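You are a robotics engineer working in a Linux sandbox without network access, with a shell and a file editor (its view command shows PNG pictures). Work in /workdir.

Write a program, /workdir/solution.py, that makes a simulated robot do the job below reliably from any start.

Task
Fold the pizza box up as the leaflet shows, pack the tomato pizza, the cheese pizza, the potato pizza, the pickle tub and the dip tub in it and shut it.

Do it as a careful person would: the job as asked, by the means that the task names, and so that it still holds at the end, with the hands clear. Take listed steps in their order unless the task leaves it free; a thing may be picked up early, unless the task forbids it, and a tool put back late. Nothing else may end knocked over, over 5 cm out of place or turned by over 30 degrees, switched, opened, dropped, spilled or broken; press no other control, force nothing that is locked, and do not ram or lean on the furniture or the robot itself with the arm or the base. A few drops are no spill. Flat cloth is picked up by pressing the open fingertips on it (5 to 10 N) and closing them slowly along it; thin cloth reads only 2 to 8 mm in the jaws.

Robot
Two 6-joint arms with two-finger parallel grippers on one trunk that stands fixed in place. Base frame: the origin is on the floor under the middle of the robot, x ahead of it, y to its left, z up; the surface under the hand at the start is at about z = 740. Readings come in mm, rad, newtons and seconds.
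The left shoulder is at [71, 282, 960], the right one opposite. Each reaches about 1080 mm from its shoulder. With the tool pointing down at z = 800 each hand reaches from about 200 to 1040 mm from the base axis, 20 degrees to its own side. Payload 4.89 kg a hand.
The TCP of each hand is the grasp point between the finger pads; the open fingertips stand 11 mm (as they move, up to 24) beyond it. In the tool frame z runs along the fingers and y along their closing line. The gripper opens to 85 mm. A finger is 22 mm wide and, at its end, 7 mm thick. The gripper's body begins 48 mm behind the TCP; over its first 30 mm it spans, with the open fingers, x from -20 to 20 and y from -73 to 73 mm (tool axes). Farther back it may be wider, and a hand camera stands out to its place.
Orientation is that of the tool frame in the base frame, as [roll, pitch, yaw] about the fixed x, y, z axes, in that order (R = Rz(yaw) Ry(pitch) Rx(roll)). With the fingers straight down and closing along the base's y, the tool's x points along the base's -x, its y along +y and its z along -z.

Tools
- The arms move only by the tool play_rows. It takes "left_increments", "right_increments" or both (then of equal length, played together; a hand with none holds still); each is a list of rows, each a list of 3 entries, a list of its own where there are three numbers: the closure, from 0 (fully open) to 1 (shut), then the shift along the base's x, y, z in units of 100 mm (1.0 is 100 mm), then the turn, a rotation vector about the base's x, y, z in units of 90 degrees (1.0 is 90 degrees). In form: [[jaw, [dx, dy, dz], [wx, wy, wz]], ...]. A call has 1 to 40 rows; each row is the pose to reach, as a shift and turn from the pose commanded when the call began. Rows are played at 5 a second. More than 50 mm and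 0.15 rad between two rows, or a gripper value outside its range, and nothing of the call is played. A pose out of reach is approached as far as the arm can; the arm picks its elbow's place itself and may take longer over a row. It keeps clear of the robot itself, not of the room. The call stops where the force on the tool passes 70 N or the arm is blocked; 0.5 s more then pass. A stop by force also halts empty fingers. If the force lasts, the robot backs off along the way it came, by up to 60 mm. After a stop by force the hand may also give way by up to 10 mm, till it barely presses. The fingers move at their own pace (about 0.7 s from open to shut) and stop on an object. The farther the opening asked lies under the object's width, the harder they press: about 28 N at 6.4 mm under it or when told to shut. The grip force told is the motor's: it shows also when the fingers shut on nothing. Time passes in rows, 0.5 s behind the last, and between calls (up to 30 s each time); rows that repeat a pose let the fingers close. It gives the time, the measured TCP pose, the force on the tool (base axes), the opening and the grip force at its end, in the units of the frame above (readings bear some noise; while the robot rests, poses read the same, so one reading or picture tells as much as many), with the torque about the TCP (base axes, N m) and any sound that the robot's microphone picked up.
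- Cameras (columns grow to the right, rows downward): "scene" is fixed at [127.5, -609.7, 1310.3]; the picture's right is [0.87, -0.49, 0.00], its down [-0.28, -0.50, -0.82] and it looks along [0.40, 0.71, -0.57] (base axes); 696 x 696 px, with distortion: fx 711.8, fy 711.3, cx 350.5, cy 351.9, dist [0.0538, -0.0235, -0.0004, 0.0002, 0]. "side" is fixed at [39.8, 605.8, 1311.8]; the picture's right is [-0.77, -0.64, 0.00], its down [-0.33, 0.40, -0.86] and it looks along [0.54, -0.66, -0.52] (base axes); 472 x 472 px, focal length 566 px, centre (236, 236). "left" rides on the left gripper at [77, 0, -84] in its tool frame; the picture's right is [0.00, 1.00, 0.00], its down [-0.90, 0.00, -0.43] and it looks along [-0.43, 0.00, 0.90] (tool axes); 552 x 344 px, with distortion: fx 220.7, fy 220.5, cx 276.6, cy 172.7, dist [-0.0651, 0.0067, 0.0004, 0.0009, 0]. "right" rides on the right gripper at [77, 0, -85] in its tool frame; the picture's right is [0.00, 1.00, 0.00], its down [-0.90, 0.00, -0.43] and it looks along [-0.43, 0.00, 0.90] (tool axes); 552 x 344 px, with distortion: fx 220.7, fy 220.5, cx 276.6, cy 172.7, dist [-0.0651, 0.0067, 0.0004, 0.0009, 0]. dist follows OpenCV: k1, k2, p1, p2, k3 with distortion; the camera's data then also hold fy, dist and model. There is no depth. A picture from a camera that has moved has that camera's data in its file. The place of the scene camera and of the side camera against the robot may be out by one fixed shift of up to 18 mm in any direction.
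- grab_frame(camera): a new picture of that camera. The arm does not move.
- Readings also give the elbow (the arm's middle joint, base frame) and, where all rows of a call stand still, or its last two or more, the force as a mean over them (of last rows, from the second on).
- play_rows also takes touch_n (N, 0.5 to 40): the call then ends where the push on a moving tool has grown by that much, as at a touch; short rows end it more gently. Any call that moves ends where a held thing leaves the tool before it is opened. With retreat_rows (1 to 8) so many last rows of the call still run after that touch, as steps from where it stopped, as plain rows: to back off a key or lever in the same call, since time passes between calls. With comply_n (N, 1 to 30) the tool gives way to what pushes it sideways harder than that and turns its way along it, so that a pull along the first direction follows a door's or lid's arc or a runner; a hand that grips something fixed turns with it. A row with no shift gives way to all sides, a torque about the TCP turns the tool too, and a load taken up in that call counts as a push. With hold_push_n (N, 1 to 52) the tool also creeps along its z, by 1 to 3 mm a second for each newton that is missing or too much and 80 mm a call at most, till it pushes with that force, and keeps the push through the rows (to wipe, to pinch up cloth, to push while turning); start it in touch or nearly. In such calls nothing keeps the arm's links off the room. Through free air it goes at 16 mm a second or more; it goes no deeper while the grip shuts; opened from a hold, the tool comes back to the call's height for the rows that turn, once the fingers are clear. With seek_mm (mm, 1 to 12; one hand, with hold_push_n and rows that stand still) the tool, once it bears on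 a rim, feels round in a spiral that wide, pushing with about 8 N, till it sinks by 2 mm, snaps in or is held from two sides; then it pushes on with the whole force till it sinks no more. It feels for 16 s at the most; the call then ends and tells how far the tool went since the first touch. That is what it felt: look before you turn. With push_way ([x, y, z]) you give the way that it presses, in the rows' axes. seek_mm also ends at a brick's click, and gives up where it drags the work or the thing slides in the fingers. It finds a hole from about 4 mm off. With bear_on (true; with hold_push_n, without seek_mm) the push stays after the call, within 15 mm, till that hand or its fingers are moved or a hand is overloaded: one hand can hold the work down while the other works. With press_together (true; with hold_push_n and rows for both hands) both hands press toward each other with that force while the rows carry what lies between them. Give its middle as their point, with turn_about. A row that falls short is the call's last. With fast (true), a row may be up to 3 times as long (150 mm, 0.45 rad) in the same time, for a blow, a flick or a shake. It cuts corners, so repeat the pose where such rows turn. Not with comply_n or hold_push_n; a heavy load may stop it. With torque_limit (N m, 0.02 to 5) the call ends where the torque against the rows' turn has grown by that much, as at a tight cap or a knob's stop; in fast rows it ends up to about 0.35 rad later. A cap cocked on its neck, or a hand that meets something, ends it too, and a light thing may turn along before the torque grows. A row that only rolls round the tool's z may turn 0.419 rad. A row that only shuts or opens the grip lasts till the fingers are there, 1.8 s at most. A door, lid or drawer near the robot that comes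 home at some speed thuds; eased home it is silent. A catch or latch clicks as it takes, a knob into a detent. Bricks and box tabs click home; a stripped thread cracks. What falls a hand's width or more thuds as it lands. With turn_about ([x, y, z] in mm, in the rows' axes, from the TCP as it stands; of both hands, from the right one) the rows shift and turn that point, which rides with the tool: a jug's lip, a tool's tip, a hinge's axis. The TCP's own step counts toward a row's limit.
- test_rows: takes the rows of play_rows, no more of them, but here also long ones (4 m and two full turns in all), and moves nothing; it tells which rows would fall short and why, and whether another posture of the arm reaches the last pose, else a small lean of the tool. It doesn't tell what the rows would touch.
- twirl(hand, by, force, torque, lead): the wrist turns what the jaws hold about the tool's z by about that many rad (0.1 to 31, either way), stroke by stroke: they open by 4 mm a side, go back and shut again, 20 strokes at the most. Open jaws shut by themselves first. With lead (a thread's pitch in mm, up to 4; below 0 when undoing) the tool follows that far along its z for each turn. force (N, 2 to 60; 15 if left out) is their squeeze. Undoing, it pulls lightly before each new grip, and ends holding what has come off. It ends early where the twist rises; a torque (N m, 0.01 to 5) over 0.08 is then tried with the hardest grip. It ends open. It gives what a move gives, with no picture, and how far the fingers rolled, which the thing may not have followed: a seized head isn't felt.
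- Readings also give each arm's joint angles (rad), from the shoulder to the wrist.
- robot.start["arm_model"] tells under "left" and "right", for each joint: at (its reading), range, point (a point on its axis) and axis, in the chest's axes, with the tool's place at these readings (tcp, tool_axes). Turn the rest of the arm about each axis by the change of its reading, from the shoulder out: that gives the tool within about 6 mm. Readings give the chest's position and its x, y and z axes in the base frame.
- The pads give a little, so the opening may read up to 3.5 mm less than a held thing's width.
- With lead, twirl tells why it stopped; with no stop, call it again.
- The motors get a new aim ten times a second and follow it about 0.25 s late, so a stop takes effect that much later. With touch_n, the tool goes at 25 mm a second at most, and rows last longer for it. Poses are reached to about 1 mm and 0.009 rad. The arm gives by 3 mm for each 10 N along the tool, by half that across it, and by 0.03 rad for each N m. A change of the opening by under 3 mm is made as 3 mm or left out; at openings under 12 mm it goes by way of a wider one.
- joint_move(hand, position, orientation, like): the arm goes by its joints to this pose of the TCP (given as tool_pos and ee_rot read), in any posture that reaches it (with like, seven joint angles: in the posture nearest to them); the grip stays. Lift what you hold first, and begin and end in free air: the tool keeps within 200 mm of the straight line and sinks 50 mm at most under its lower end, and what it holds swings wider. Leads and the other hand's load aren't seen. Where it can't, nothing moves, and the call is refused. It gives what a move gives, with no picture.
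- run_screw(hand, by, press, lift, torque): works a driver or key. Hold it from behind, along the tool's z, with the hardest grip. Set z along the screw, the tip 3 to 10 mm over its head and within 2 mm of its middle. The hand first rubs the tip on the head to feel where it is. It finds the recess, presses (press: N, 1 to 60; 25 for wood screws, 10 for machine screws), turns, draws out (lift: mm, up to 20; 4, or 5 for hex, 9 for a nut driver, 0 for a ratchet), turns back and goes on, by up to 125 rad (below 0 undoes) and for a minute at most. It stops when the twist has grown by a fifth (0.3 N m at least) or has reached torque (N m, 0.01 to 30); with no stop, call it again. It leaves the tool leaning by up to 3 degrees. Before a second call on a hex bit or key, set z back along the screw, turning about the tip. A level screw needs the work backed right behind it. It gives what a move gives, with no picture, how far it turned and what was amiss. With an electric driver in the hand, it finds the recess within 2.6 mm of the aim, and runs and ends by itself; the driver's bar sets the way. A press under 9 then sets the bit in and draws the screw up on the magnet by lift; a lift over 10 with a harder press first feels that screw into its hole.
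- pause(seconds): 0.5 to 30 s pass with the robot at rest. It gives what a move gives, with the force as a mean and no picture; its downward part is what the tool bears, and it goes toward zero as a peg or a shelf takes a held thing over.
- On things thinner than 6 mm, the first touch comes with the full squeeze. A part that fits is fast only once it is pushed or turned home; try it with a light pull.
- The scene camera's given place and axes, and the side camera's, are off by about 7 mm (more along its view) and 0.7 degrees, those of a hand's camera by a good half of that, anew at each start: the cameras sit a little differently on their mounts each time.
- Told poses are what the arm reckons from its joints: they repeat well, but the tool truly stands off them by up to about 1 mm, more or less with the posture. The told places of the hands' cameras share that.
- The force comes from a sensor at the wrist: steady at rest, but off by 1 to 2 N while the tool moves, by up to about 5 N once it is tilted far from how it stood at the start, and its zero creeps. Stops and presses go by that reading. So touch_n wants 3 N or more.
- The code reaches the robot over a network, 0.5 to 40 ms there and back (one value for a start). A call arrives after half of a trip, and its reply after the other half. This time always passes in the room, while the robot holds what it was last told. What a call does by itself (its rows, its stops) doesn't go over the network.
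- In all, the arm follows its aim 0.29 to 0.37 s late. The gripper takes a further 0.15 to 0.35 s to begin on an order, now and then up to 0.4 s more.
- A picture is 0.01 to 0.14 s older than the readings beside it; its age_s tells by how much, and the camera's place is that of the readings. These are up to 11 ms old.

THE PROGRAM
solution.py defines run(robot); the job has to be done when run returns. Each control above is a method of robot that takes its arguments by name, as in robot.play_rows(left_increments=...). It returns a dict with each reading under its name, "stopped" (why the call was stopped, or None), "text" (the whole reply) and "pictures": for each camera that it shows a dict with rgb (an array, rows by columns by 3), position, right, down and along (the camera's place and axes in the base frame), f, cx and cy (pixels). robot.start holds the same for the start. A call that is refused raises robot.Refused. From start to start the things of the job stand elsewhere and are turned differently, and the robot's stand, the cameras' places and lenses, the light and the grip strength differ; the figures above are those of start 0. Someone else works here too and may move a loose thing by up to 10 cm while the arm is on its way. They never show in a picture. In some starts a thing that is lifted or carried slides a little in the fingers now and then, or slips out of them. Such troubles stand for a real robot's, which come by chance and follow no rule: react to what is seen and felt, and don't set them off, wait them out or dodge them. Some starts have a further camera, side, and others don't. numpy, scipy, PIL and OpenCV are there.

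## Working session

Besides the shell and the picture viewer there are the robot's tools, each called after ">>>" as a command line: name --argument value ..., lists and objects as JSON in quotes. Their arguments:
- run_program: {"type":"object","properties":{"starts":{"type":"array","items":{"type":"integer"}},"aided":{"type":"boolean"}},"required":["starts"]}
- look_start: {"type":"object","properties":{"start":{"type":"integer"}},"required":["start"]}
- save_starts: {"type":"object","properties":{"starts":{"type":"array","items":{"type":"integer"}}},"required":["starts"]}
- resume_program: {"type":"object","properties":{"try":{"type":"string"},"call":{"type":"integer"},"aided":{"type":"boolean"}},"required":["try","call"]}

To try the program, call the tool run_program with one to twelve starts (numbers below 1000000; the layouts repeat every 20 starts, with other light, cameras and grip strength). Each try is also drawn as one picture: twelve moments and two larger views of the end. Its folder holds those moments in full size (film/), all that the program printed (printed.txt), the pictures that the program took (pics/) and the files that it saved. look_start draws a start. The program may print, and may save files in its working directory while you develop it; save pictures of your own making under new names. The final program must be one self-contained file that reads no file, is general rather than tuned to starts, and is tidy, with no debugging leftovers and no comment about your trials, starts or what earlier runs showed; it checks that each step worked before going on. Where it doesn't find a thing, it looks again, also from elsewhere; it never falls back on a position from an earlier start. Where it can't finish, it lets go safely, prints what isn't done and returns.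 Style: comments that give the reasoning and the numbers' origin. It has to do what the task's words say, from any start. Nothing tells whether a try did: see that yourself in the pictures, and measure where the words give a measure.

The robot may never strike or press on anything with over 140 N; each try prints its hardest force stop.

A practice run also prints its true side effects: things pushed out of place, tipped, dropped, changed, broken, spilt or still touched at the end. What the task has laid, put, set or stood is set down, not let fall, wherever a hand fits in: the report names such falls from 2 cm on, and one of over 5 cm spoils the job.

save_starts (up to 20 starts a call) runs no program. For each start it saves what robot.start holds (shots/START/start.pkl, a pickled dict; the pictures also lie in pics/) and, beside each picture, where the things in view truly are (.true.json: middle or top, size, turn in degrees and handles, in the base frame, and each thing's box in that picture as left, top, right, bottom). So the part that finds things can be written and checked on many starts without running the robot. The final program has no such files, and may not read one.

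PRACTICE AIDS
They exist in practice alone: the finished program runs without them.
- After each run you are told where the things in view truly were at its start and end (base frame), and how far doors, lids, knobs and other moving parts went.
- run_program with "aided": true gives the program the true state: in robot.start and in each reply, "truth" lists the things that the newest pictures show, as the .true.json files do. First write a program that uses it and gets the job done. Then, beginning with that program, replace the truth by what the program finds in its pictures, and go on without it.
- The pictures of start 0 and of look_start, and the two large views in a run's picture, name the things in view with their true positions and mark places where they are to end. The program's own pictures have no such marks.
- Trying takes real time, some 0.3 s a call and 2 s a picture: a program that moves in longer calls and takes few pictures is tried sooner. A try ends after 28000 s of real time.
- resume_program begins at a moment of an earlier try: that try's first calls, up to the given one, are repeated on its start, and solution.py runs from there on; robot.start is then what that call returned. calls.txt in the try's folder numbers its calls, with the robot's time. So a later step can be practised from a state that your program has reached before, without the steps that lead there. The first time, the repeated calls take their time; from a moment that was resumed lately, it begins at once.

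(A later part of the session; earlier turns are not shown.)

```bash
cd /workdir; cat src/c_*.py src/d_*.py src/e_*.py
```

```text
# ------------------------------------------------------------------ seeing the food

# All five are round.  kind: the rim's radius and height, the mix of log red, green and blue that is
# high on it (crust is orange, the pickle lid green, the dip lid white), and its least step there.
KINDS = {
    "pizza": (28.5, 17.5, (1, 0, -1), 0.2),
    "pickle tub": (22.0, 21.0, (-1, 2, -1), 0.4),
    "dip tub": (22.0, 21.0, (0, 0, 1), 0.05),
}
RAYS = np.array([(cosd(a), sind(a), 0) for a in range(0, 360, 10)])


class Disc:
    """The round top of a thing of this kind, fitted near `centre` and named by its colours."""

    def __init__(self, view, kind, centre):
        self.view, self.kind, self.name = view, kind, None
        # White on light grey is faint, so the dark ring printed on the dip's lid is tried first.
        for printed in (True, False) if kind == "dip tub" else (False,):
            self.centre = np.array(centre, float)
            if all(self.fit_circle(span, printed) > need for span, need in ((9, 0.35), (6, 0.45), (4, 0.7))):
                self.name = self.judge(printed)
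                break

    def rings(self, radii):
        """Log colours on circles round the centre, as rays by radii, and which rays are in sight."""
        pixels = self.view.project(self.centre + RAYS[:, None] * np.reshape(radii, (-1, 1)))
        rgb = self.view.colour(pixels)
        return np.log(rgb + 6), np.all(rgb.max(-1) > 0.7 * self.view.black, 1)

    def fit_circle(self, span, printed):
        """Move the centre to fit the rim, or the printed ring; returns the share of rays that agree."""
        radius, _, mix, least = KINDS[self.kind]
        radius -= 2.6 * printed
        radii = radius + np.arange(-span - 3, span + 3.1, 0.5)
        colours, use = self.rings(radii)
        level = np.float32(colours @ mix)
        filled = cv2.morphologyEx(level, cv2.MORPH_CLOSE, np.ones((1, 9)))  # without thin dark lines
        if printed:
            strength = (filled - level)[:, 6:-6]
        else:
            filled = np.lib.stride_tricks.sliding_window_view(filled, 5, axis=1).mean(-1)
            strength = filled[:, :-8] - filled[:, 8:]
            # Toward the camera the thing's side is seen, and the top's rim is no outline.
            use &= RAYS @ unit((self.view.camera()[0] - self.centre) * [1, 1, 0]) < 0.55
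        if use.sum() < 12:
            return 0.0
        found, strength = radii[6:-6][strength[use].argmax(1)], strength[use].max(1)

        def misses(v):
            return found - radius - v[2] - RAYS[use, :2] @ v[:2]

        v = least_squares(lambda v: np.r_[misses(v), v[2]], np.zeros(3), loss="cauchy", f_scale=span / 4).x
        self.centre[:2] += v[:2]
        agree = (np.abs(misses(v)) < (1.1 if printed else 1.8)) & (strength > least)
        return np.mean(agree) if abs(v[2]) < 0.6 * span else 0.0

    def judge(self, printed):
        """The thing's name, or None: other food and the leaflet's drawings are roundish too."""
        radius = KINDS[self.kind][0]
        middle, rim = (np.median(self.rings(radius * np.array(shares))[0], (0, 1))
                       for shares in (np.linspace(0.1, 0.64, 10), (0.86, 0.92)))
        red, yellow = -np.diff(middle)
        crust_red, crust_yellow = -np.diff(rim)
        if self.kind == "pickle tub":
            return self.kind if red < -0.15 and yellow > 0.3 else None
        if self.kind == "dip tub":
            around = self.rings(radius + np.array([6, 10, 14]))[0][..., 2]
            stands_out = printed or middle[2] > np.percentile(around, 85) + 0.05
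            return self.kind if stands_out and abs(yellow - self.view.cast) < 0.15 else None
        # Against the crust, tomato is 0.3 to 0.5 redder; the other two are 0.1 to 0.25 less red,
        # cheese about as yellow, potato 0.2 less so.
        if crust_yellow - self.view.cast < 0.3 or -0.05 < red - crust_red < 0.18:
            return None
        if red > crust_red:
            return "tomato pizza"
        return "cheese pizza" if crust_yellow - yellow < 0.12 else "potato pizza"


def find_food(view, kind, around, span, floor=TABLE):
    """The things of this kind that stand on `floor` within `span` of `around`, in x and in y."""
    radius, height, mix, least = KINDS[kind]
    cell = 2.0
    steps = np.arange(-span - 50, span + 50.1, cell)
    grid = np.stack(np.meshgrid(around[0] + steps, around[1] + steps, [floor + height], indexing="ij"), -1)[:, :, 0]
    rgb = view.colour(view.project(grid))
    in_sight = np.float32(rgb.max(-1) > 0.8 * view.black)
    level = np.float32(np.log(rgb + 6) @ mix) * in_sight
    u, v = np.meshgrid(*[np.arange(-24, 25) * cell] * 2)
    offset, sector = np.hypot(u, v), np.degrees(np.arctan2(u, v)) % 360 // 60
    ring = (offset > radius + 4) & (offset < radius + 14)
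    means = []
    for mask in [offset < radius - 2] + [ring & (sector == k) for k in range(6)]:
        total, share = (cv2.filter2D(image, -1, np.float32(mask / mask.sum())) for image in (level, in_sight))
        means.append(np.where(share > 0.5, total / np.maximum(share, 0.5), -np.inf))
    # A disc stands out from five sixths of its surroundings; an edge or a corner does not.
    rest = np.sort(means[1:], 0)
    score = np.where(np.isfinite(rest[-3]), means[0] - np.maximum(rest[-2], -9), 0).astype(np.float32)
    peaks = np.argwhere((score == cv2.dilate(score, np.ones((21, 21)))) & (score > 0.6 * least))
    peaks = sorted(map(tuple, peaks), key=lambda peak: -score[peak])[:30]
    # In the hand's shadow the contrast may give no peak, so the expected place is tried as well.
    discs = [Disc(view, kind, seed) for seed in [(*around[:2], floor + height), *(grid[peak] for peak in peaks)]]
    return [disc for disc in discs if disc.name and np.abs(disc.centre[:2] - around[:2]).max() < span]

# ------------------------------------------------------------------ moving the arms

SAME = (None, None, None)  # a waypoint that repeats the one before it: 0.2 s of waiting


class Arms:
    """Turns waypoints (TCP, axes, opening; None keeps the last value) into rows."""

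    def __init__(self, robot):
        self.robot, self.reply, self.aim, self.clicks = robot, robot.start, {}, 0
        for hand in HANDS:
            opening = self.opening(hand)
            self.aim[hand] = (None, None, 0.0 if opening < 12 else min(opening, 85.0))
            self.sync(hand)

    def measured(self, hand):
        axes = Rotation.from_euler("xyz", self.reply[hand + "_ee_rot"]).as_matrix()
        return np.array(self.reply[hand + "_tool_pos"], float), axes

    def opening(self, hand):
        return self.reply[hand + "_width"]

    def force(self, hand):
        return np.array(self.reply[hand + "_ft_force"], float)

    def tip(self, hand):
        position, axes = self.measured(hand)
        return position + axes[:, 2] * reach(self.opening(hand))

    def sync(self, hand):
        """Rows count from the pose last commanded; after a stop, that is where the hand is."""
        self.aim[hand] = (*self.measured(hand), self.aim[hand][2])

    def rows(self, paths, step, swing):
        """Poses for each hand, at most `step` mm and `swing` degrees apart."""
        rows = {hand: [self.aim[hand]] for hand in paths}
        for k in range(max(map(len, paths.values()))):
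            legs = {}
            for hand, path in paths.items():
                old = rows[hand][-1]
                way = tuple(path[k]) + SAME if k < len(path) else SAME
                p, R, w = (b if a is None else a for a, b in zip(way, old))
                legs[hand] = old, p - old[0], Rotation.from_matrix(R @ old[1].T).as_rotvec(), w - old[2]
            count = int(np.ceil(max(max(np.linalg.norm(dp) / step, np.degrees(np.linalg.norm(dr)) / swing)
                                    for _, dp, dr, _ in legs.values()))) or 1
            for hand, ((p, R, w), dp, dr, dw) in legs.items():
                rows[hand] += [(p + u * dp, Rotation.from_rotvec(u * dr).as_matrix() @ R, w + u * dw)
                               for u in (np.arange(count) + 1) / count]
        return {hand: poses[1:] for hand, poses in rows.items()}

    def increments(self, rows):
        return {hand + "_increments": [
            [float(np.clip(1 - w / 85, 0, 1)), ((p - self.aim[hand][0]) / 100).tolist(),
             (Rotation.from_matrix(R @ self.aim[hand][1].T).as_rotvec() / (np.pi / 2)).tolist()]
            for p, R, w in poses] for hand, poses in rows.items()}

    def move(self, paths, step=45.0, swing=8.0, **options):
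        """Play the paths together.  Returns "touch" or "lost" if that ended them, else None."""
        rows = self.rows(paths, step, swing)
        for first in range(0, len(next(iter(rows.values()))), 40):
            part = {hand: poses[first:first + 40] for hand, poses in rows.items()}
            try:
                self.reply = self.robot.play_rows(**self.increments(part), **options)
            except self.robot.Refused as refusal:
                raise Trouble(f"a move was refused: {refusal}")
            self.aim.update({hand: poses[-1] for hand, poses in part.items()})
            self.clicks += self.reply["text"].count("click")
            stopped = self.reply["stopped"] or ""
            short = "out of reach" in self.reply["text"]
            if stopped or short or "hold_push_n" in options:
                for hand in paths:
                    self.sync(hand)
            if "as much" in stopped:
                return "touch"
            if "held thing" in stopped:
                return "lost"
            if stopped or short:
                raise Trouble(f"a move stopped: {stopped or 'out of reach'}")
        return None

    def go(self, hand, *path, **options):
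        return self.move({hand: path}, **options)

    def pause(self, seconds):
        self.reply = self.robot.pause(seconds=seconds)


# ------------------------------------------------------------------ the job

DOWN = tool_axes(-Z, -X)  # fingers down, camera on the robot's side


def side_of(hand):
    return 1 if hand == "left" else -1


def other(hand):
    return HANDS[1 - HANDS.index(hand)]


class Hands:
    """What both hands do again and again: look, hold the box, let go."""

    def __init__(self, robot):
        self.robot, self.arms = robot, Arms(robot)
        self.mounts = {hand: np.zeros(6) for hand in HANDS}
        self.box, self.home, self.folds = None, None, {}
        self.front = self.lid = self.holder = None
        self.hold_push, self.hold_zero = 0.0, np.zeros(3)
        self.clamped, self.clamp_height = False, 0.0
        self.food, self.packed = {}, []

    def view(self, hand):
        return View(self.robot.grab_frame(camera=hand)["pictures"][hand], hand, self.mounts[hand])

    def end(self, hand):
        """The sign of box y at this hand's end of the box."""
        return 1 if hand == self.lid else -1

    def tip(self, hand):
        return self.box.local(self.arms.tip(hand))

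    def force(self, hand):
        return self.arms.force(hand) @ self.box.axes

    def find_blank(self):
        """Search the table from above; if the blank is not there, from two other places."""
        for x, y in ((430, 190), (560, 190), (430, 380)):
            self.arms.move({h: [(np.array([x, side_of(h) * y, TABLE + 330]), DOWN, 85.0)] for h in HANDS})
            views = [self.view(hand) for hand in HANDS]
            # It is 550 mm long, so it lies roughly along the table's edge, either way round.
            fits = []
            for yaw in (0, 180):
                box = search_box(views, Box(x + 50, 0, yaw), {}, 260, 48, 20)
                fits.append(Fit(views, search_box(views, box, {}, 24, 5, 8), {}, mounts=True))
            fit = max(fits, key=Fit.support)
            count, share = fit.support()
            if count > 120 and share > 0.7:
                self.box = fit.box
                self.front, self.lid = HANDS[::-1] if fit.box.mirror else HANDS
                return views
        raise Trouble("the blank was not found")

    def survey(self):
        """Find the blank, then calibrate both cameras on it.

        Seen with the tool turned a quarter either way, a camera's shift on its mount moves the
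        blank in opposite ways, which tells it apart from the blank's own place.
        """
        views = self.find_blank()
        for camera, x, inset, z in ((1, 0, 0, 220), (0, 30, 10, 140), (-1, 0, -45, 200)):
            self.arms.move({hand: [self.box.pose(
                (x, 95 + self.end(hand) * (175 - inset), z),
                camera=camera * self.end(hand) * Y if camera else X, opening=85.0)] for hand in HANDS})
            views += [self.view(hand) for hand in HANDS]
        fit = Fit(views, self.box, {}, mounts=True)
        if fit.support()[1] < 0.75:
            raise Trouble("the pictures of the blank do not agree")
        self.box, self.mounts = fit.box, fit.mounts

    def raised(self, hand, height):
        """The waypoint straight above the hand at which its fingertips are at least that high."""
        p, R, opening = self.arms.aim[hand]
        return (p + Z * max(0.0, TABLE + height - p[2] - R[2, 2] * reach(opening)),)

    def see(self, views, guesses=({},), free=None, **options):
        """Place the box in the pictures; of several guesses at its creases, keep the best."""
        box = self.box
        for _ in range(2):
            fit = max((Fit(views, box, {**self.folds, **guess}, free, **options) for guess in guesses),
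                      key=Fit.score)
            count, share = fit.support()
            if count >= 35 and share > 0.6:
                self.box, self.folds = fit.box, fit.folds
                return fit
            # Someone may have moved it by up to 100 mm.
            box = search_box(views, self.box, {**self.folds, **guesses[0]}, 110, 20, 10)
        raise Trouble("the box was not recognised")

    def look(self, hand, spots, guesses=({},), free=None, camera=X, **options):
        """Look down on the box from a spot (box frame); if that fails, also from the next one."""
        views = []
        for spot in spots:
            self.arms.go(hand, self.raised(hand, spot[2] - 90), self.box.pose(spot, camera=camera, opening=85.0))
            self.arms.sync(hand)
            views.append(self.view(hand))
            try:
                return self.see(views, guesses, free, **options)
            except Trouble:
                continue
        raise Trouble("the box was not recognised")

    def withdraw(self, hand, height=200):
        """Up and back to the hand's own end of the box, out of the other hand's way."""
        self.arms.go(hand, self.raised(hand, 100),
                     self.box.pose((0, 60 + self.end(hand) * 270, height)))

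    def hold(self, hand, y=20, tilt=30, push=45):
        """Press the base onto the table with shut fingers, leaning away from the other hand."""
        if self.holder == hand:
            return
        was = self.holder
        self.release()
        if was:
            self.withdraw(was)
        t = self.end(hand)
        along = np.array([0, -t * sind(tilt), -cosd(tilt)])
        self.arms.go(hand, self.raised(hand, 110), self.box.pose((0, t * y, 100), along),
                     self.box.pose((0, t * y, 8), along))
        self.holder, self.hold_push, self.hold_zero = hand, push, self.force(hand)
        self.bear([SAME] * 6)
        if (self.force(hand) - self.hold_zero)[2] < 0.6 * push or abs(self.tip(hand)[2] - 6) > 6:
            raise Trouble("the base is not held")

    def bear(self, path):
        self.arms.go(self.holder, *path, step=3, hold_push_n=self.hold_push, bear_on=True,
                     push_way=[0, 0, -1])

    def brace(self, force):
        """Let the holder push the base sideways against a load to come.

        The arm is far softer (0.35 mm a newton) than the table's grip on the card, so without
        this the table would carry all of the load, and the card would creep.
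        """
        for _ in range(2):
            lacking = (force + self.force(self.holder) - self.hold_zero) * [1, 1, 0]
            if np.linalg.norm(lacking) < 3:
                return
            self.bear([(self.arms.aim[self.holder][0] + self.box.axes @ lacking * 0.35,), SAME])

    def release(self):
        if self.clamped:
            self.clamped = False
            self.arms.go(self.front, (None, None, 32.0), SAME, SAME, self.raised(self.front, 75))
        if self.holder:
            self.brace(np.zeros(3))  # a braced finger would drag the box as it lifts
            hand, self.holder = self.holder, None
            self.arms.go(hand, (self.arms.aim[hand][0] + 40 * Z,))
            self.arms.sync(hand)

    def let_go(self):
        """After trouble: open on any card, back off along the fingers, and rise."""
        holder, self.holder, self.clamped = self.holder, None, False
        for hand in (self.lid or "right", self.front or "left"):
            try:
                self.arms.sync(hand)
                p, R, opening = self.arms.aim[hand]
                if hand != holder and self.arms.opening(hand) < 15:
                    self.arms.go(hand, (p, R, self.arms.opening(hand) + 15), SAME, SAME)
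                self.arms.go(hand, (p - 45 * R[:, 2],))
                # Fingers that a force stop has halted stay limp till they are opened.
                self.arms.go(hand, self.raised(hand, 230), (None, None, max(opening, 40.0)))
                self.arms.sync(hand)
                if self.box:
                    self.withdraw(hand, 280)
            except Trouble as trouble:
                print(f"The {hand} hand did not get clear: {trouble}.")

    def until(self, what, done, act, tries=4):
        """Act till the check says done; after trouble, let go and look anew."""
        for attempt in range(tries + 1):
            try:
                if done():
                    return
                if attempt < tries:
                    act(attempt)
            except Trouble as trouble:
                print(f"While trying to {what}: {trouble}.")
                self.let_go()
        raise Trouble(f"could not {what}")
```

```bash
cd /workdir; cat src/f_*.py src/g_*.py
```

```text
# ------------------------------------------------------------------ leaflet steps 2 to 5: the tray

FINGER = 11.0  # half a finger's width; this narrow side is stiff, the finger's back gives way
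FINGER_BACK = 13.0  # half the thickness of the shut fingers, 6 mm from their tips
WALL = SIDE_EDGE - SIDE_HINGE
INNER_WALL = INNER_HINGE - FRONT_EDGE
SIDES = [("side", s) for s in (NEAR, FAR)]
EARS = [("ear", s, t) for s in (NEAR, FAR) for t in (-1, 1)]
CHAIN = ("front", "top", "inner")
INNER_BEND = 35  # what raising the front wall's free edge off the table does to the inner crease


def rest_angle(bent):
    """A crease yields from 10 degrees on, and keeps a good half of the rest."""
    return 0.56 * (bent - 10)


def chain_edge(front, knee):
    """The inner wall's free edge.

    Of the two creases at the knee, the inner one first gives as far as it has been bent before;
    then the top one, which bears the greater moment, yields till the strip lies on the ears.
    """
    top = np.interp(knee, [0, 10 + INNER_BEND, 88 + INNER_BEND], [0, 10, 88])
    edge = np.array([0, FRONT_HINGE, CARD / 2])
    for length, slope in ((FRONT_HINGE - TOP_HINGE, front), (TOP_HINGE - INNER_HINGE, front + top),
                          (INNER_WALL, front + knee)):
        edge = edge + length * np.array([0, -cosd(slope), sind(slope)])
    return edge


class Tray(Hands):
    def ramp(self, edge, out, slope, lean, depth, camera=X, half=FINGER):
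        """The pose of shut fingers that push a panel from below or behind.

        The panel points `out` and rises by `slope`; the fingers lean outward by `lean`.  While
        the panel is flatter than the fingers its edge rests on them, `depth` above their tips;
        after that their tips bear on the panel, `depth` below its edge.
        """
        up, inward = out * sind(lean) + Z * cosd(lean), Z * sind(lean) - out * cosd(lean)
        panel, underside = out * cosd(slope) + Z * sind(slope), out * sind(slope) - Z * cosd(slope)
        tips = edge + underside * CARD / 2 - depth * (up if slope + lean < 90 else panel)
        return self.box.pose(tips - half * inward, -up, camera)

    def look_tray(self, hand, guesses=({},), free=None):
        t = self.end(hand)
        bent = {name: 8 for name in SIDES + EARS if self.folds.get(name) and self.folds[name] < 75}
        bent.update({name: 6 for name in SIDES if self.folds.get(name)})
        return self.look(hand, [(-10, 20 + t * 170, 230), (20, 20 + t * 230, 280)], guesses,
                         {**bent, **(free or {})})

    def start_fold(self, hand, hinge, out, length, push, angle, camera=X):
        """Raise a panel that lies flat on the table; no finger fits under it.

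        The finger's side presses on the cut edge and carries it up by friction along its arc.
        The crease needs 6 N at the edge and card grips with 0.48, hence about 20 N of push; the
        wall would buckle at 26 N.  Returns how far out the edge was felt, against the model.
        """
        arms = self.arms

        def pose(r, z):
            return self.box.pose(hinge + out * (r + FINGER) + Z * z, camera=camera)

        def where():
            tip = self.tip(hand) - hinge
            return tip @ out - FINGER, tip[2]

        self.brace(10 * out)
        # Come down over the card, so that the finger cannot land on food that lies close by.
        arms.go(hand, self.raised(hand, 100), pose(length - 14, 100), pose(length - 14, 30))
        arms.go(hand, pose(length - 14, 8), pose(length + 6, 7), pose(length + 6, 4), step=15)
        arms.go(hand, pose(length + 6, -5), step=1.5, touch_n=4)
        table = where()[1]
        arms.go(hand, pose(length + 6, table + 0.8), pose(length + 4, table + 0.8))
        zero = self.force(hand)
        if arms.go(hand, pose(length - 8, table + 0.8), step=1.2, touch_n=4) != "touch":
            raise Trouble("the card's edge was not felt")
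        edge = where()[0]
        # The arm gives 0.4 mm a newton, and rises a little when it pulls toward the robot.
        r, z = edge - 0.4 * push, table - 0.3 - 0.08 * push * (self.box.axes @ out)[0]
        arms.go(hand, pose(edge + 1, table), pose(r, z), SAME)
        for _ in range(2):
            load, gap = self.force(hand) - zero, where()[1] - table
            # All 3 mm of the edge must be covered, yet the table's friction must not eat the push.
            dz = -gap - 0.4 if gap > 0.25 and load[2] < 1.5 else 0.0
            if load[2] > 3 and table > -3:
                dz = (load[2] - 2) / 3
            dr = 0.3 * (load @ out - push) if abs(load @ out - push) > 0.14 * push else 0.0
            if not dz and not dr:
                break
            r, z = r + np.clip(dr, -2, 2), z + dz
            arms.go(hand, pose(r, z), SAME)
        radius = r - edge + length
        arms.go(hand, *[pose(edge - length + radius * cosd(a), table + radius * sind(a))
                        for a in np.linspace(0, angle, angle // 10 + 1)[1:]])
        caught = (self.force(hand) - zero) @ out > 3
        arms.go(hand, pose(length + 6, 0.8 * angle), step=15)
        self.brace(2 * out)
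        return edge - length if caught else None

    def fold_side(self, hand, s):
        """Bend a side wall to about 150 degrees and hold it there: it then rests upright."""
        name, t, out = ("side", s), self.end(hand), s * X
        ears = [("ear", s, end) for end in (-1, 1)]

        def done():
            self.hold(other(hand))
            # Pressed onto the flat end walls by the overbend, the ears are left splayed outward.
            guesses = [{name: a, **{ear: splay for ear in ears}}
                       for a, splay in ((0, 0), (25, 0), (55, 0), (78, -10), (91, -35))]
            self.look_tray(hand, guesses, {name: 10, **{ear: 15 for ear in ears}})
            return self.folds[name] > 86

        def arc(a, shift=0.0):
            # Work in line with the holder while the finger is low, then pass beside its gripper.
            y = t * np.interp(a, [34, 58], [-12, 52])
            edge = np.array([s * (SIDE_HINGE + shift + WALL * cosd(a)), y, CARD / 2 + WALL * sind(a)])
            return self.ramp(edge, out, a, np.interp(a, [25, 75], [25, 0]), 10)

        def act(attempt):
            start, felt = self.folds[name], 0.0
            if start < 17:
                start = rest_angle(58)
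                felt = self.start_fold(hand, np.array([s * SIDE_HINGE, -t * 12, 0]), out, WALL,
                                       20 + min(attempt, 2), 58)
                if felt is None:
                    return
            else:
                self.arms.go(hand, (arc(start, 10)[0] + 70 * Z, arc(start)[1], 0.0))
            # The arm gives under the load, so 164 degrees are asked to get 148.
            angles = np.linspace(start, 164, int((164 - start) / 8) + 2)
            self.arms.go(hand, (arc(start, felt + 10)[0] + 25 * Z, arc(start)[1]), arc(start, felt + 10),
                         *[arc(a, felt) for a in angles], step=20)
            self.arms.pause(7)
            self.arms.go(hand, *[arc(a, felt) for a in range(146, 75, -14)],
                         self.box.pose((s * 125, t * 70, 90)), step=30)

        self.until("fold a side wall", done, act, tries=5)

    def fold_ear(self, hand, s):
        """Sweep an ear round to 170 degrees, low down, where the side wall is stiffest."""
        t = self.end(hand)
        name, swept = ("ear", s, t), False

        def done():
            # An ear that is in stands before card, and so shows no outline against the table.
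            self.hold(other(hand), y=self.hold_place(other(hand)), tilt=27, push=self.hold_force(hand))
            fit = self.look_tray(hand, [{name: a} for a in (45, -45, -20, 15)], {name: 10})
            if swept and (fit.support(name)[0] < 8 or self.folds[name] > 30):
                self.folds[name] = 88
            return self.folds[name] == 88

        def behind(a, z=13):
            ear, outer = np.array([-s * sind(a), t * cosd(a), 0]), np.array([s * cosd(a), t * sind(a), 0])
            clear = CARD / 2 + FINGER * abs(outer[0]) + FINGER_BACK * abs(outer[1])
            return self.box.pose(np.array([s * SIDE_HINGE, t * EAR_HINGE, z]) + 38 * ear + clear * outer)

        def act(_):
            nonlocal swept
            start = min(self.folds[name], 30) - 22
            self.arms.go(hand, behind(start, 85))
            self.arms.go(hand, behind(start, 20), *[behind(a) for a in np.linspace(start + 12, 170, 15)],
                         *[SAME] * 5, behind(140), behind(110), behind(110, 40), behind(110, 90), step=25)
            swept = True

        self.until("fold an ear", done, act, tries=3)

    def hold_place(self, hand):
        """The lid hand holds far enough back to leave room for rolling the front wall over."""
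        return 30 if hand == self.lid else 15

    def hold_force(self, worker):
        return 50 if worker == self.front else 45

    def chain_pose(self, front, knee, radius, give=0.0, off=0.0):
        """Shut fingers on the back of the inner wall, `radius` from the knee.

        give is added for what the arm yields, off holds them that far outside.
        """
        slope = front + knee
        lean = np.interp(slope, [30, 70], [12, 0])
        edge = chain_edge(front, knee) + give * np.array([0, sind(slope), cosd(slope)]) - off * Y
        depth = INNER_WALL - radius
        if slope > 180:  # the wall points downward, and the fingertips' outer edge bears on it
            return self.ramp(edge, -Y, slope, 0, depth + 2 * FINGER, -Y, -FINGER)
        depth = min(depth, edge[2] - 2.5 - 2 * FINGER * sind(lean))  # 1 mm over the table
        return self.ramp(edge, -Y, slope, lean, depth, -Y)

    def roll_front(self, front, knee):
        """From the angles at which they rest, bring the front wall to 90 and the knee to 128 degrees.

        Of the two creases at the knee, the one that has been bent more is the softer and takes
        all further bending.  That has to be the top one, or the tabs end too high.
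        """
        hand, arms, pose = self.front, self.arms, self.chain_pose

        def rise(front, top, radius):
            # The fingers creep toward the edge; sliding the other way, they would bend the knee.
            entry = pose(front, knee, radius, off=14)
            arms.go(hand, (entry[0] + 25 * Z, entry[1], 0.0), entry, *[
                pose(front + u * (top - front), knee + np.interp(u, [0, 0.3, 1], [0, 19, 14]), radius + 4 * u)
                for u in np.linspace(0, 1, 11)], step=20)

        if front < 22:
            # The edge is still too low for the fingers to reach far in behind it.
            rise(front, 66, 36)
            front = rest_angle(66)
            arms.go(hand, pose(45, knee + 10, 40), pose(front, knee, 40, off=14), step=20)
        if knee < 60:
            # Close to the knee (10 N, under which the arm gives 4 mm) the top crease bears far more.
            rise(front, 88, 14)
            arms.go(hand, *[pose(90, k, 18, np.interp(k - knee, [16, 34], [1, 4]))
                            for k in np.linspace(knee + 16, 90, 10)], SAME, SAME, pose(90, 90, 18))
            knee = 76
        else:
            rise(front, 88, 38)
        arms.go(hand, *[pose(90, k, np.interp(k, [110, 128], [43, 47]))
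                        for k in np.linspace(knee + 14, 128, 7)], step=8)

    def tuck_front(self, standing):
        """Push the inner wall in low down, then drag it down so that its tabs find the slots.

        Over the last 20 degrees the tabs scrape on the base.  Pushed in one go they bind; in
        steps of 2 mm they slide under 20 N.  At 28 N the whole box would slide.
        """
        def corner(y, z, lean=10):
            return self.box.pose(np.array([0, y + FINGER * cosd(lean), z - FINGER * sind(lean)]),
                                 np.array([0, -sind(lean), -cosd(lean)]), -Y)

        hand, arms = self.front, self.arms
        if standing:
            arms.go(hand, corner(-60, 85, 3), corner(-60, 30, 3))
        self.brace(14 * Y)
        arms.go(hand, corner(-61, 29, 3), corner(-60, 20, 7), corner(-62, 14), corner(-66, 12.5), step=8)
        y, waited = -66, 0
        while y > -102 and waited < 2:
            push = self.force(hand)[1]
            waited = waited + 1 if push > 22.5 else 0
            y -= 0 if waited else 2 if push > 5 else 4
            arms.go(hand, corner(y, 12.5))
        arms.go(hand, corner(y, 6.5), SAME, SAME, step=3)
        arms.go(hand, corner(y + 7, 8), corner(y + 16, 12), corner(-66, 22),
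                self.box.pose((0, -62, 75), camera=-Y), step=20)
        self.brace(np.zeros(3))

    def fold_front(self):
        """Raise the front wall, roll the inner wall over the ears and press its tabs home."""
        hand, arms = self.front, self.arms
        shapes, heard = [(0, 0, 0), (0, 8, 16), (28, 8, 16), (45, 25, 20), (43, 50, 50)], arms.clicks

        def done():
            self.hold(self.lid, y=self.hold_place(self.lid), tilt=27, push=self.hold_force(hand))
            self.look_tray(hand, [dict(zip(CHAIN, shape)) for shape in shapes], {"front": 8, "top": 5})
            return self.folds["front"] > 80 and arms.clicks >= heard + 2

        def act(attempt):
            nonlocal heard
            front, knee = self.folds["front"], self.folds["top"] + self.folds["inner"]
            arms.go(hand, self.box.pose((0, -175, 160), camera=-Y))
            if 2 * front + knee < 14:
                felt = self.start_fold(hand, TOP_HINGE * Y, -Y, TOP_HINGE - FRONT_EDGE,
                                       14 + 2 * min(attempt, 2), 54, -Y)
                if felt is None:
                    return
                self.box = self.box.at(self.box.place - np.clip(felt, -3, 3) * self.box.axes[:, 1])
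                front, knee = 0, 22
            if front < 80:
                heard = arms.clicks
                self.roll_front(front, knee)
                shapes[:] = [(43, 50, 50), (90, 90, 90)]  # sprung open again, or standing
            self.tuck_front(front >= 80)
            self.seat_tabs()

        self.until("lock the front wall", done, act, tries=6)
        self.folds.update(dict.fromkeys([*CHAIN, *SIDES], 90))

    def seat_tabs(self):
        """25 N on the wall's top clicks both tabs into their slots."""
        hand, arms = self.front, self.arms
        arms.go(hand, *[self.box.pose((0, -80, z), camera=-Y) for z in (75, 58)])
        arms.go(hand, *[SAME] * 8, hold_push_n=25, push_way=[0, 0, -1])
        arms.go(hand, (arms.aim[hand][0] + 35 * Z,))
        arms.sync(hand)

    def fold_sides(self):
        # The far wall is near the edge of the arms' reach, so the nearer arm folds the walls.
        spot = self.box.world((-SIDE_EDGE, 0, 0))
        self.worker = "left" if spot[1] > 0 else "right"
        if self.holder != other(self.worker):
            self.withdraw(self.worker)
        for s in (FAR, NEAR):
            self.fold_side(self.worker, s)

    def fold_ears(self):
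        for hand in (self.worker, other(self.worker)):
            for s in (NEAR, FAR):
                self.fold_ear(hand, s)


# ------------------------------------------------------------------ leaflet steps 6 and 7: the lid

BACK_PIVOT = np.array([0, BACK_HINGE, CARD / 2])
LID_LENGTH = FLAP_HINGE - BACK_HINGE  # back wall and lid, which stay in line till the box is shut
WINGS = [("wing", s) for s in (NEAR, FAR)]
DOUBLE_WALL = -88.2  # the middle of the locked front wall, which is 10 mm thick


def slope_axes(slope):
    """For a panel that rises by `slope` toward box y: the way along it, and its inner normal."""
    return np.array([0, cosd(slope), sind(slope)]), np.array([0, -sind(slope), cosd(slope)])


class Lid(Tray):
    def lid_slope(self):
        """The slope of the line from the back wall's crease to the flap's."""
        R, t = panel_frames(self.folds)["lid"]
        end = R @ (FLAP_HINGE * Y + Z * CARD / 2) + t - BACK_PIVOT
        return np.degrees(np.arctan2(end[2], end[1]))

    def look_lid(self, hand, guesses=({},), free=None):
        """From above the lid's end, both wings stand out against the table."""
        bent = {name: 8 for name in [*WINGS, "flap"] if self.folds.get(name)}
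        free = {"back": 10, "lid": 3, **bent, **(free or {})}
        if hand == self.front:
            return self.look(hand, [(-10, -40, 250), (20, -90, 300)], guesses, free)
        loose = (4, 1, 0.3) if self.clamped else (20, 20, 8)
        return self.look(hand, [(0, 205, 270), (0, 150, 320)], guesses, free, camera=Y, loose=loose)

    def check_jaws(self, hand, thickness, what):
        """The opening may read up to 3.5 mm short, so one card can only be told from too much."""
        if not -4 < self.arms.opening(hand) - thickness < 5:
            raise Trouble(f"the jaws do not hold {what}")

    def clamp(self, height=20):
        """Grip the front wall.  The jaws also pull the box straight, to where it is thought to be."""
        if self.clamped:
            return
        hand, arms = self.front, self.arms
        if self.holder != self.lid:
            self.release()
            self.look_lid(hand)

        def pose(z, opening):
            return self.box.pose((0, DOUBLE_WALL, z), asked=opening)

        opening = 45.0 if height < 25 else 30.0  # with the food in, there is less room
        arms.go(hand, self.raised(hand, 100), pose(100, opening), pose(62, opening))
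        if arms.go(hand, pose(height, opening), step=5, touch_n=10):
            raise Trouble("a finger met something at the front wall")
        arms.go(hand, pose(height, 0.0), SAME, SAME)
        self.check_jaws(hand, 10, "the front wall")
        self.release()
        self.clamped, self.clamp_height = True, height

    def held_at(self, box, tilt=0.0):
        """The pose of the clamping hand that puts the box there, tilted up about its front edge."""
        R, foot = turn(X, tilt), np.array([0, FRONT_HINGE - CARD / 2, 0])
        return box.pose(foot + R @ ([0, DOUBLE_WALL, self.clamp_height] - foot) + Z * tilt / 8, R @ -Z)

    def swivel(self, box, tilt=0.0):
        """Slide and turn the clamped box to that place."""
        change = box.place - self.box.place
        if np.abs(change).max() > 3:
            self.arms.go(self.front, *[self.held_at(box.at(self.box.place + u * change), tilt)
                                       for u in np.linspace(0.1, 1, 10)])
            self.box = box

    def roomy_place(self, least):
        """Where to have the box for working on the lid.

        The lid hand leans far out over the lid's end.  Its wrist, about over (50, 430), must stay
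        `least` mm ahead of the robot or the arm folds up.  If need be the box is turned by up to
        25 degrees, then pushed away by up to 25 mm: so it stays within the blank's outline.
        """
        for effort in range(51):
            box = self.home.at(self.home.place + [max(effort - 25, 0), 0, -side_of(self.lid) * min(effort, 25)])
            if box.world((50, 430, 0))[0] > least:
                break
        return box

    def raise_lid(self):
        """Tilt the box so that a finger gets under the flap, and bend the back wall up.

        The lid's weight then lets it sink back to about 35 degrees.
        """
        hand, arms, tried = self.lid, self.arms, False
        self.home = self.box

        def done():
            self.clamp()
            if tried:
                self.look_lid(hand, [{"back": a} for a in (0, 18, 35)])
            return self.lid_slope() > 24

        def under(slope, off=0.0):
            lean = np.interp(slope, [19, 60], [35, 15])
            edge = BACK_PIVOT + (FLAP_EDGE - BACK_HINGE) * slope_axes(slope)[0] + off * Y
            return self.ramp(edge, Y, slope, lean, 30, half=FINGER_BACK + 1)

        def act(attempt):
            nonlocal tried
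            tried, start = True, max(self.lid_slope() - 2, 17)
            tilt = 12 if self.lid_slope() < 19 else 0
            self.withdraw(hand, 240)
            arms.go(self.front, *[self.held_at(self.box, tilt * u) for u in (0.25, 0.5, 0.75, 1)])
            self.swivel(self.roomy_place(410), tilt)
            entry = under(start + 2, 45)
            arms.go(hand, (entry[0] + 110 * Z, entry[1]), entry)
            arms.go(hand, under(start), step=15)
            arms.move({self.front: [self.held_at(self.box)], hand: [under(start + 3)]}, swing=3)
            arms.go(hand, *[under(a) for a in np.linspace(start + 11, 100 + 5 * attempt, 10)], *[SAME] * 10)
            arms.go(hand, *[under(a) for a in range(92, 35, -8)], under(34, 40))

        self.until("raise the lid", done, act)

    def roll_wing(self, s):
        """Grip the wing by its outer end, along its crease, and roll it in by 114 degrees."""
        hand, arms, low, high = self.lid, self.arms, self.lid_slope(), 58

        def pose(angle, opening, out=0.0, slope=high):
            along, normal = slope_axes(slope)
            tip = (BACK_PIVOT + s * (WING_HINGE + 30 * cosd(angle)) * X + 30 * sind(angle) * normal
                   + (188 + out) * along)
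            along, normal = slope_axes(high)
            return self.box.pose(tip, -along, cosd(angle) * X + s * sind(angle) * normal, asked=opening)

        start, rest = max(self.folds.get(("wing", s), 0), 0), rest_angle(114) + 4
        arms.go(hand, pose(start, 80.0, 100, low + 6))
        arms.go(hand, pose(start, 80.0, 75, low), pose(start, 80.0, 0, low), step=35)
        arms.go(hand, pose(start, 70.0, 0, (low + high) / 2), pose(start, 50.0), pose(start, 0.0), SAME, SAME)
        self.check_jaws(hand, CARD, "the wing")
        arms.go(hand, *[pose(a, 0.0) for a in np.linspace(start, 114, 16)[1:]], *[SAME] * 10,
                *[pose(a, 0.0) for a in np.linspace(114, rest, 8)[1:]])
        arms.go(hand, pose(rest, 25.0), SAME, pose(rest, 25.0, 0, low + 5), pose(rest, 25.0, 70, low + 5))

    def crimp_wing(self, s, seconds):
        """Squeeze the wing flat onto the lid, one finger behind the lid and one outside the wing."""
        hand, arms, low, high, inset = self.lid, self.arms, self.lid_slope() - 2, 55, 22

        def pose(line, opening, x=-inset, slope=high, tool=high, depth=192, asked=None):
            """The jaws' closing line stands at `line` to the lid; the rear pad bears `x` from the crease."""
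            along, normal = slope_axes(slope)
            ahead, up = slope_axes(tool)
            closing, across = s * cosd(line) * X + sind(line) * up, s * sind(line) * X - cosd(line) * up
            tip = (BACK_PIVOT + s * (WING_HINGE + x) * X + depth * along - CARD / 2 * normal
                   + closing * opening / 2 + FINGER * across)
            return self.box.pose(tip, -ahead, s * across, opening, asked)

        def span(angle):
            """From the rear pad to the spot on the wing, 33 mm from its crease, that the other pad pushes."""
            return np.array([inset + 33 * cosd(angle) + CARD / 2 * sind(angle),
                             33 * sind(angle) + CARD / 2 * (1 - cosd(angle))])

        def squeeze(angle):
            # The push bends the lid sideways by up to 3 mm; the fingers lag by about 5 degrees.
            x, z = span(angle)
            return pose(np.degrees(np.arctan2(z, x)), np.hypot(x, z),
                        -inset - np.interp(angle, [68, 95, 110, 140], [0, 3, 3, 2]),
                        asked=np.hypot(*span(angle + 5)))

        arms.go(hand, pose(35, 66, 0, low + 8, 45, 285))
        arms.go(hand, pose(35, 66, 0, low - 3, 45, 250), pose(35, 66, -5, low - 3, 45), step=35)
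        arms.go(hand, pose(35, 64, -inset, low, 45), pose(36, 60, -inset, (low + high) / 2, 50),
                pose(38, 54), step=20)
        for angles in ((62, 70, 78, 86, 93), (100, 108, 116), (124, 132, 140)):
            arms.go(hand, *map(squeeze, angles))
        arms.go(hand, pose(90, 18, -inset - 8), pose(90, 6, -inset - 8, asked=0.0), SAME, SAME)
        self.check_jaws(hand, 2 * CARD, "wing and lid")
        arms.pause(seconds)
        arms.go(hand, pose(90, 40, -25), pose(75, 55), pose(55, 60), pose(45, 66),
                pose(45, 70, -15, low, 45), pose(45, 70, -5, low, 45, 290), step=25)

    def fold_wings(self):
        """The wings must rest a little past upright, so that they slip in between the side walls."""
        def measure(name, angles):
            self.look_lid(self.lid, [{name: a} for a in angles], {name: 12})
            return self.folds[name]

        def rolled(name):
            self.clamp()
            return measure(name, (0, 30, 60)) > 45

        def crimped(name):
            # The squeeze twists the box harder than the jaws on the front wall can hold it.
            self.hold(self.front, y=-10, tilt=10)
            return measure(name, (60, 80, 97)) > 87

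        for name in WINGS:
            self.until("crease a wing", lambda: rolled(name), lambda _: self.roll_wing(name[1]))
        for name in WINGS:
            self.until("fold a wing in", lambda: crimped(name),
                       lambda attempt: self.crimp_wing(name[1], 0.5 + 3 * attempt))

    def fold_flap(self):
        """Grip the flap by its edge and roll it in by 112 degrees; it then rests at 55."""
        hand, arms = self.lid, self.arms

        def done():
            self.clamp()
            self.look_lid(hand, [{"flap": a} for a in (0, 28, 55)], {"flap": 12})
            return self.folds["flap"] > 42

        def pose(slope, angle, opening, out=0.0, lead=0.0):
            tip = BACK_PIVOT + LID_LENGTH * slope_axes(slope)[0] + (19 + out) * slope_axes(slope + angle)[0]
            return self.box.pose(tip, -slope_axes(slope + angle + lead)[0], asked=opening)

        def act(_):
            low, start, rest = self.lid_slope(), max(self.folds["flap"], 0), rest_angle(112)
            arms.go(hand, pose(low + 10, start, 80.0, 75, 15))
            arms.go(hand, pose(low, start, 80.0, 55, 15), pose(low, start, 80.0, 0, 15), step=35)
            arms.go(hand, pose(low, start, 0.0, 0, 15), SAME, SAME)
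            self.check_jaws(hand, CARD, "the flap")
            arms.go(hand, *[pose(low + u * (29 - low), start + u * (112 - start), 0.0)
                            for u in np.linspace(0.2, 1, 12)], *[SAME] * 10,
                    *[pose(29 + u * (low - 29), 112 + u * (rest - 112), 0.0) for u in np.linspace(0, 1, 7)[1:]])
            arms.go(hand, pose(low, rest, 40.0), SAME, SAME, pose(low, rest, 40.0, 60))

        self.until("fold the flap", done, act)
        self.withdraw(hand, 280)
        self.swivel(self.home)  # back where the lid was clear of the food
```

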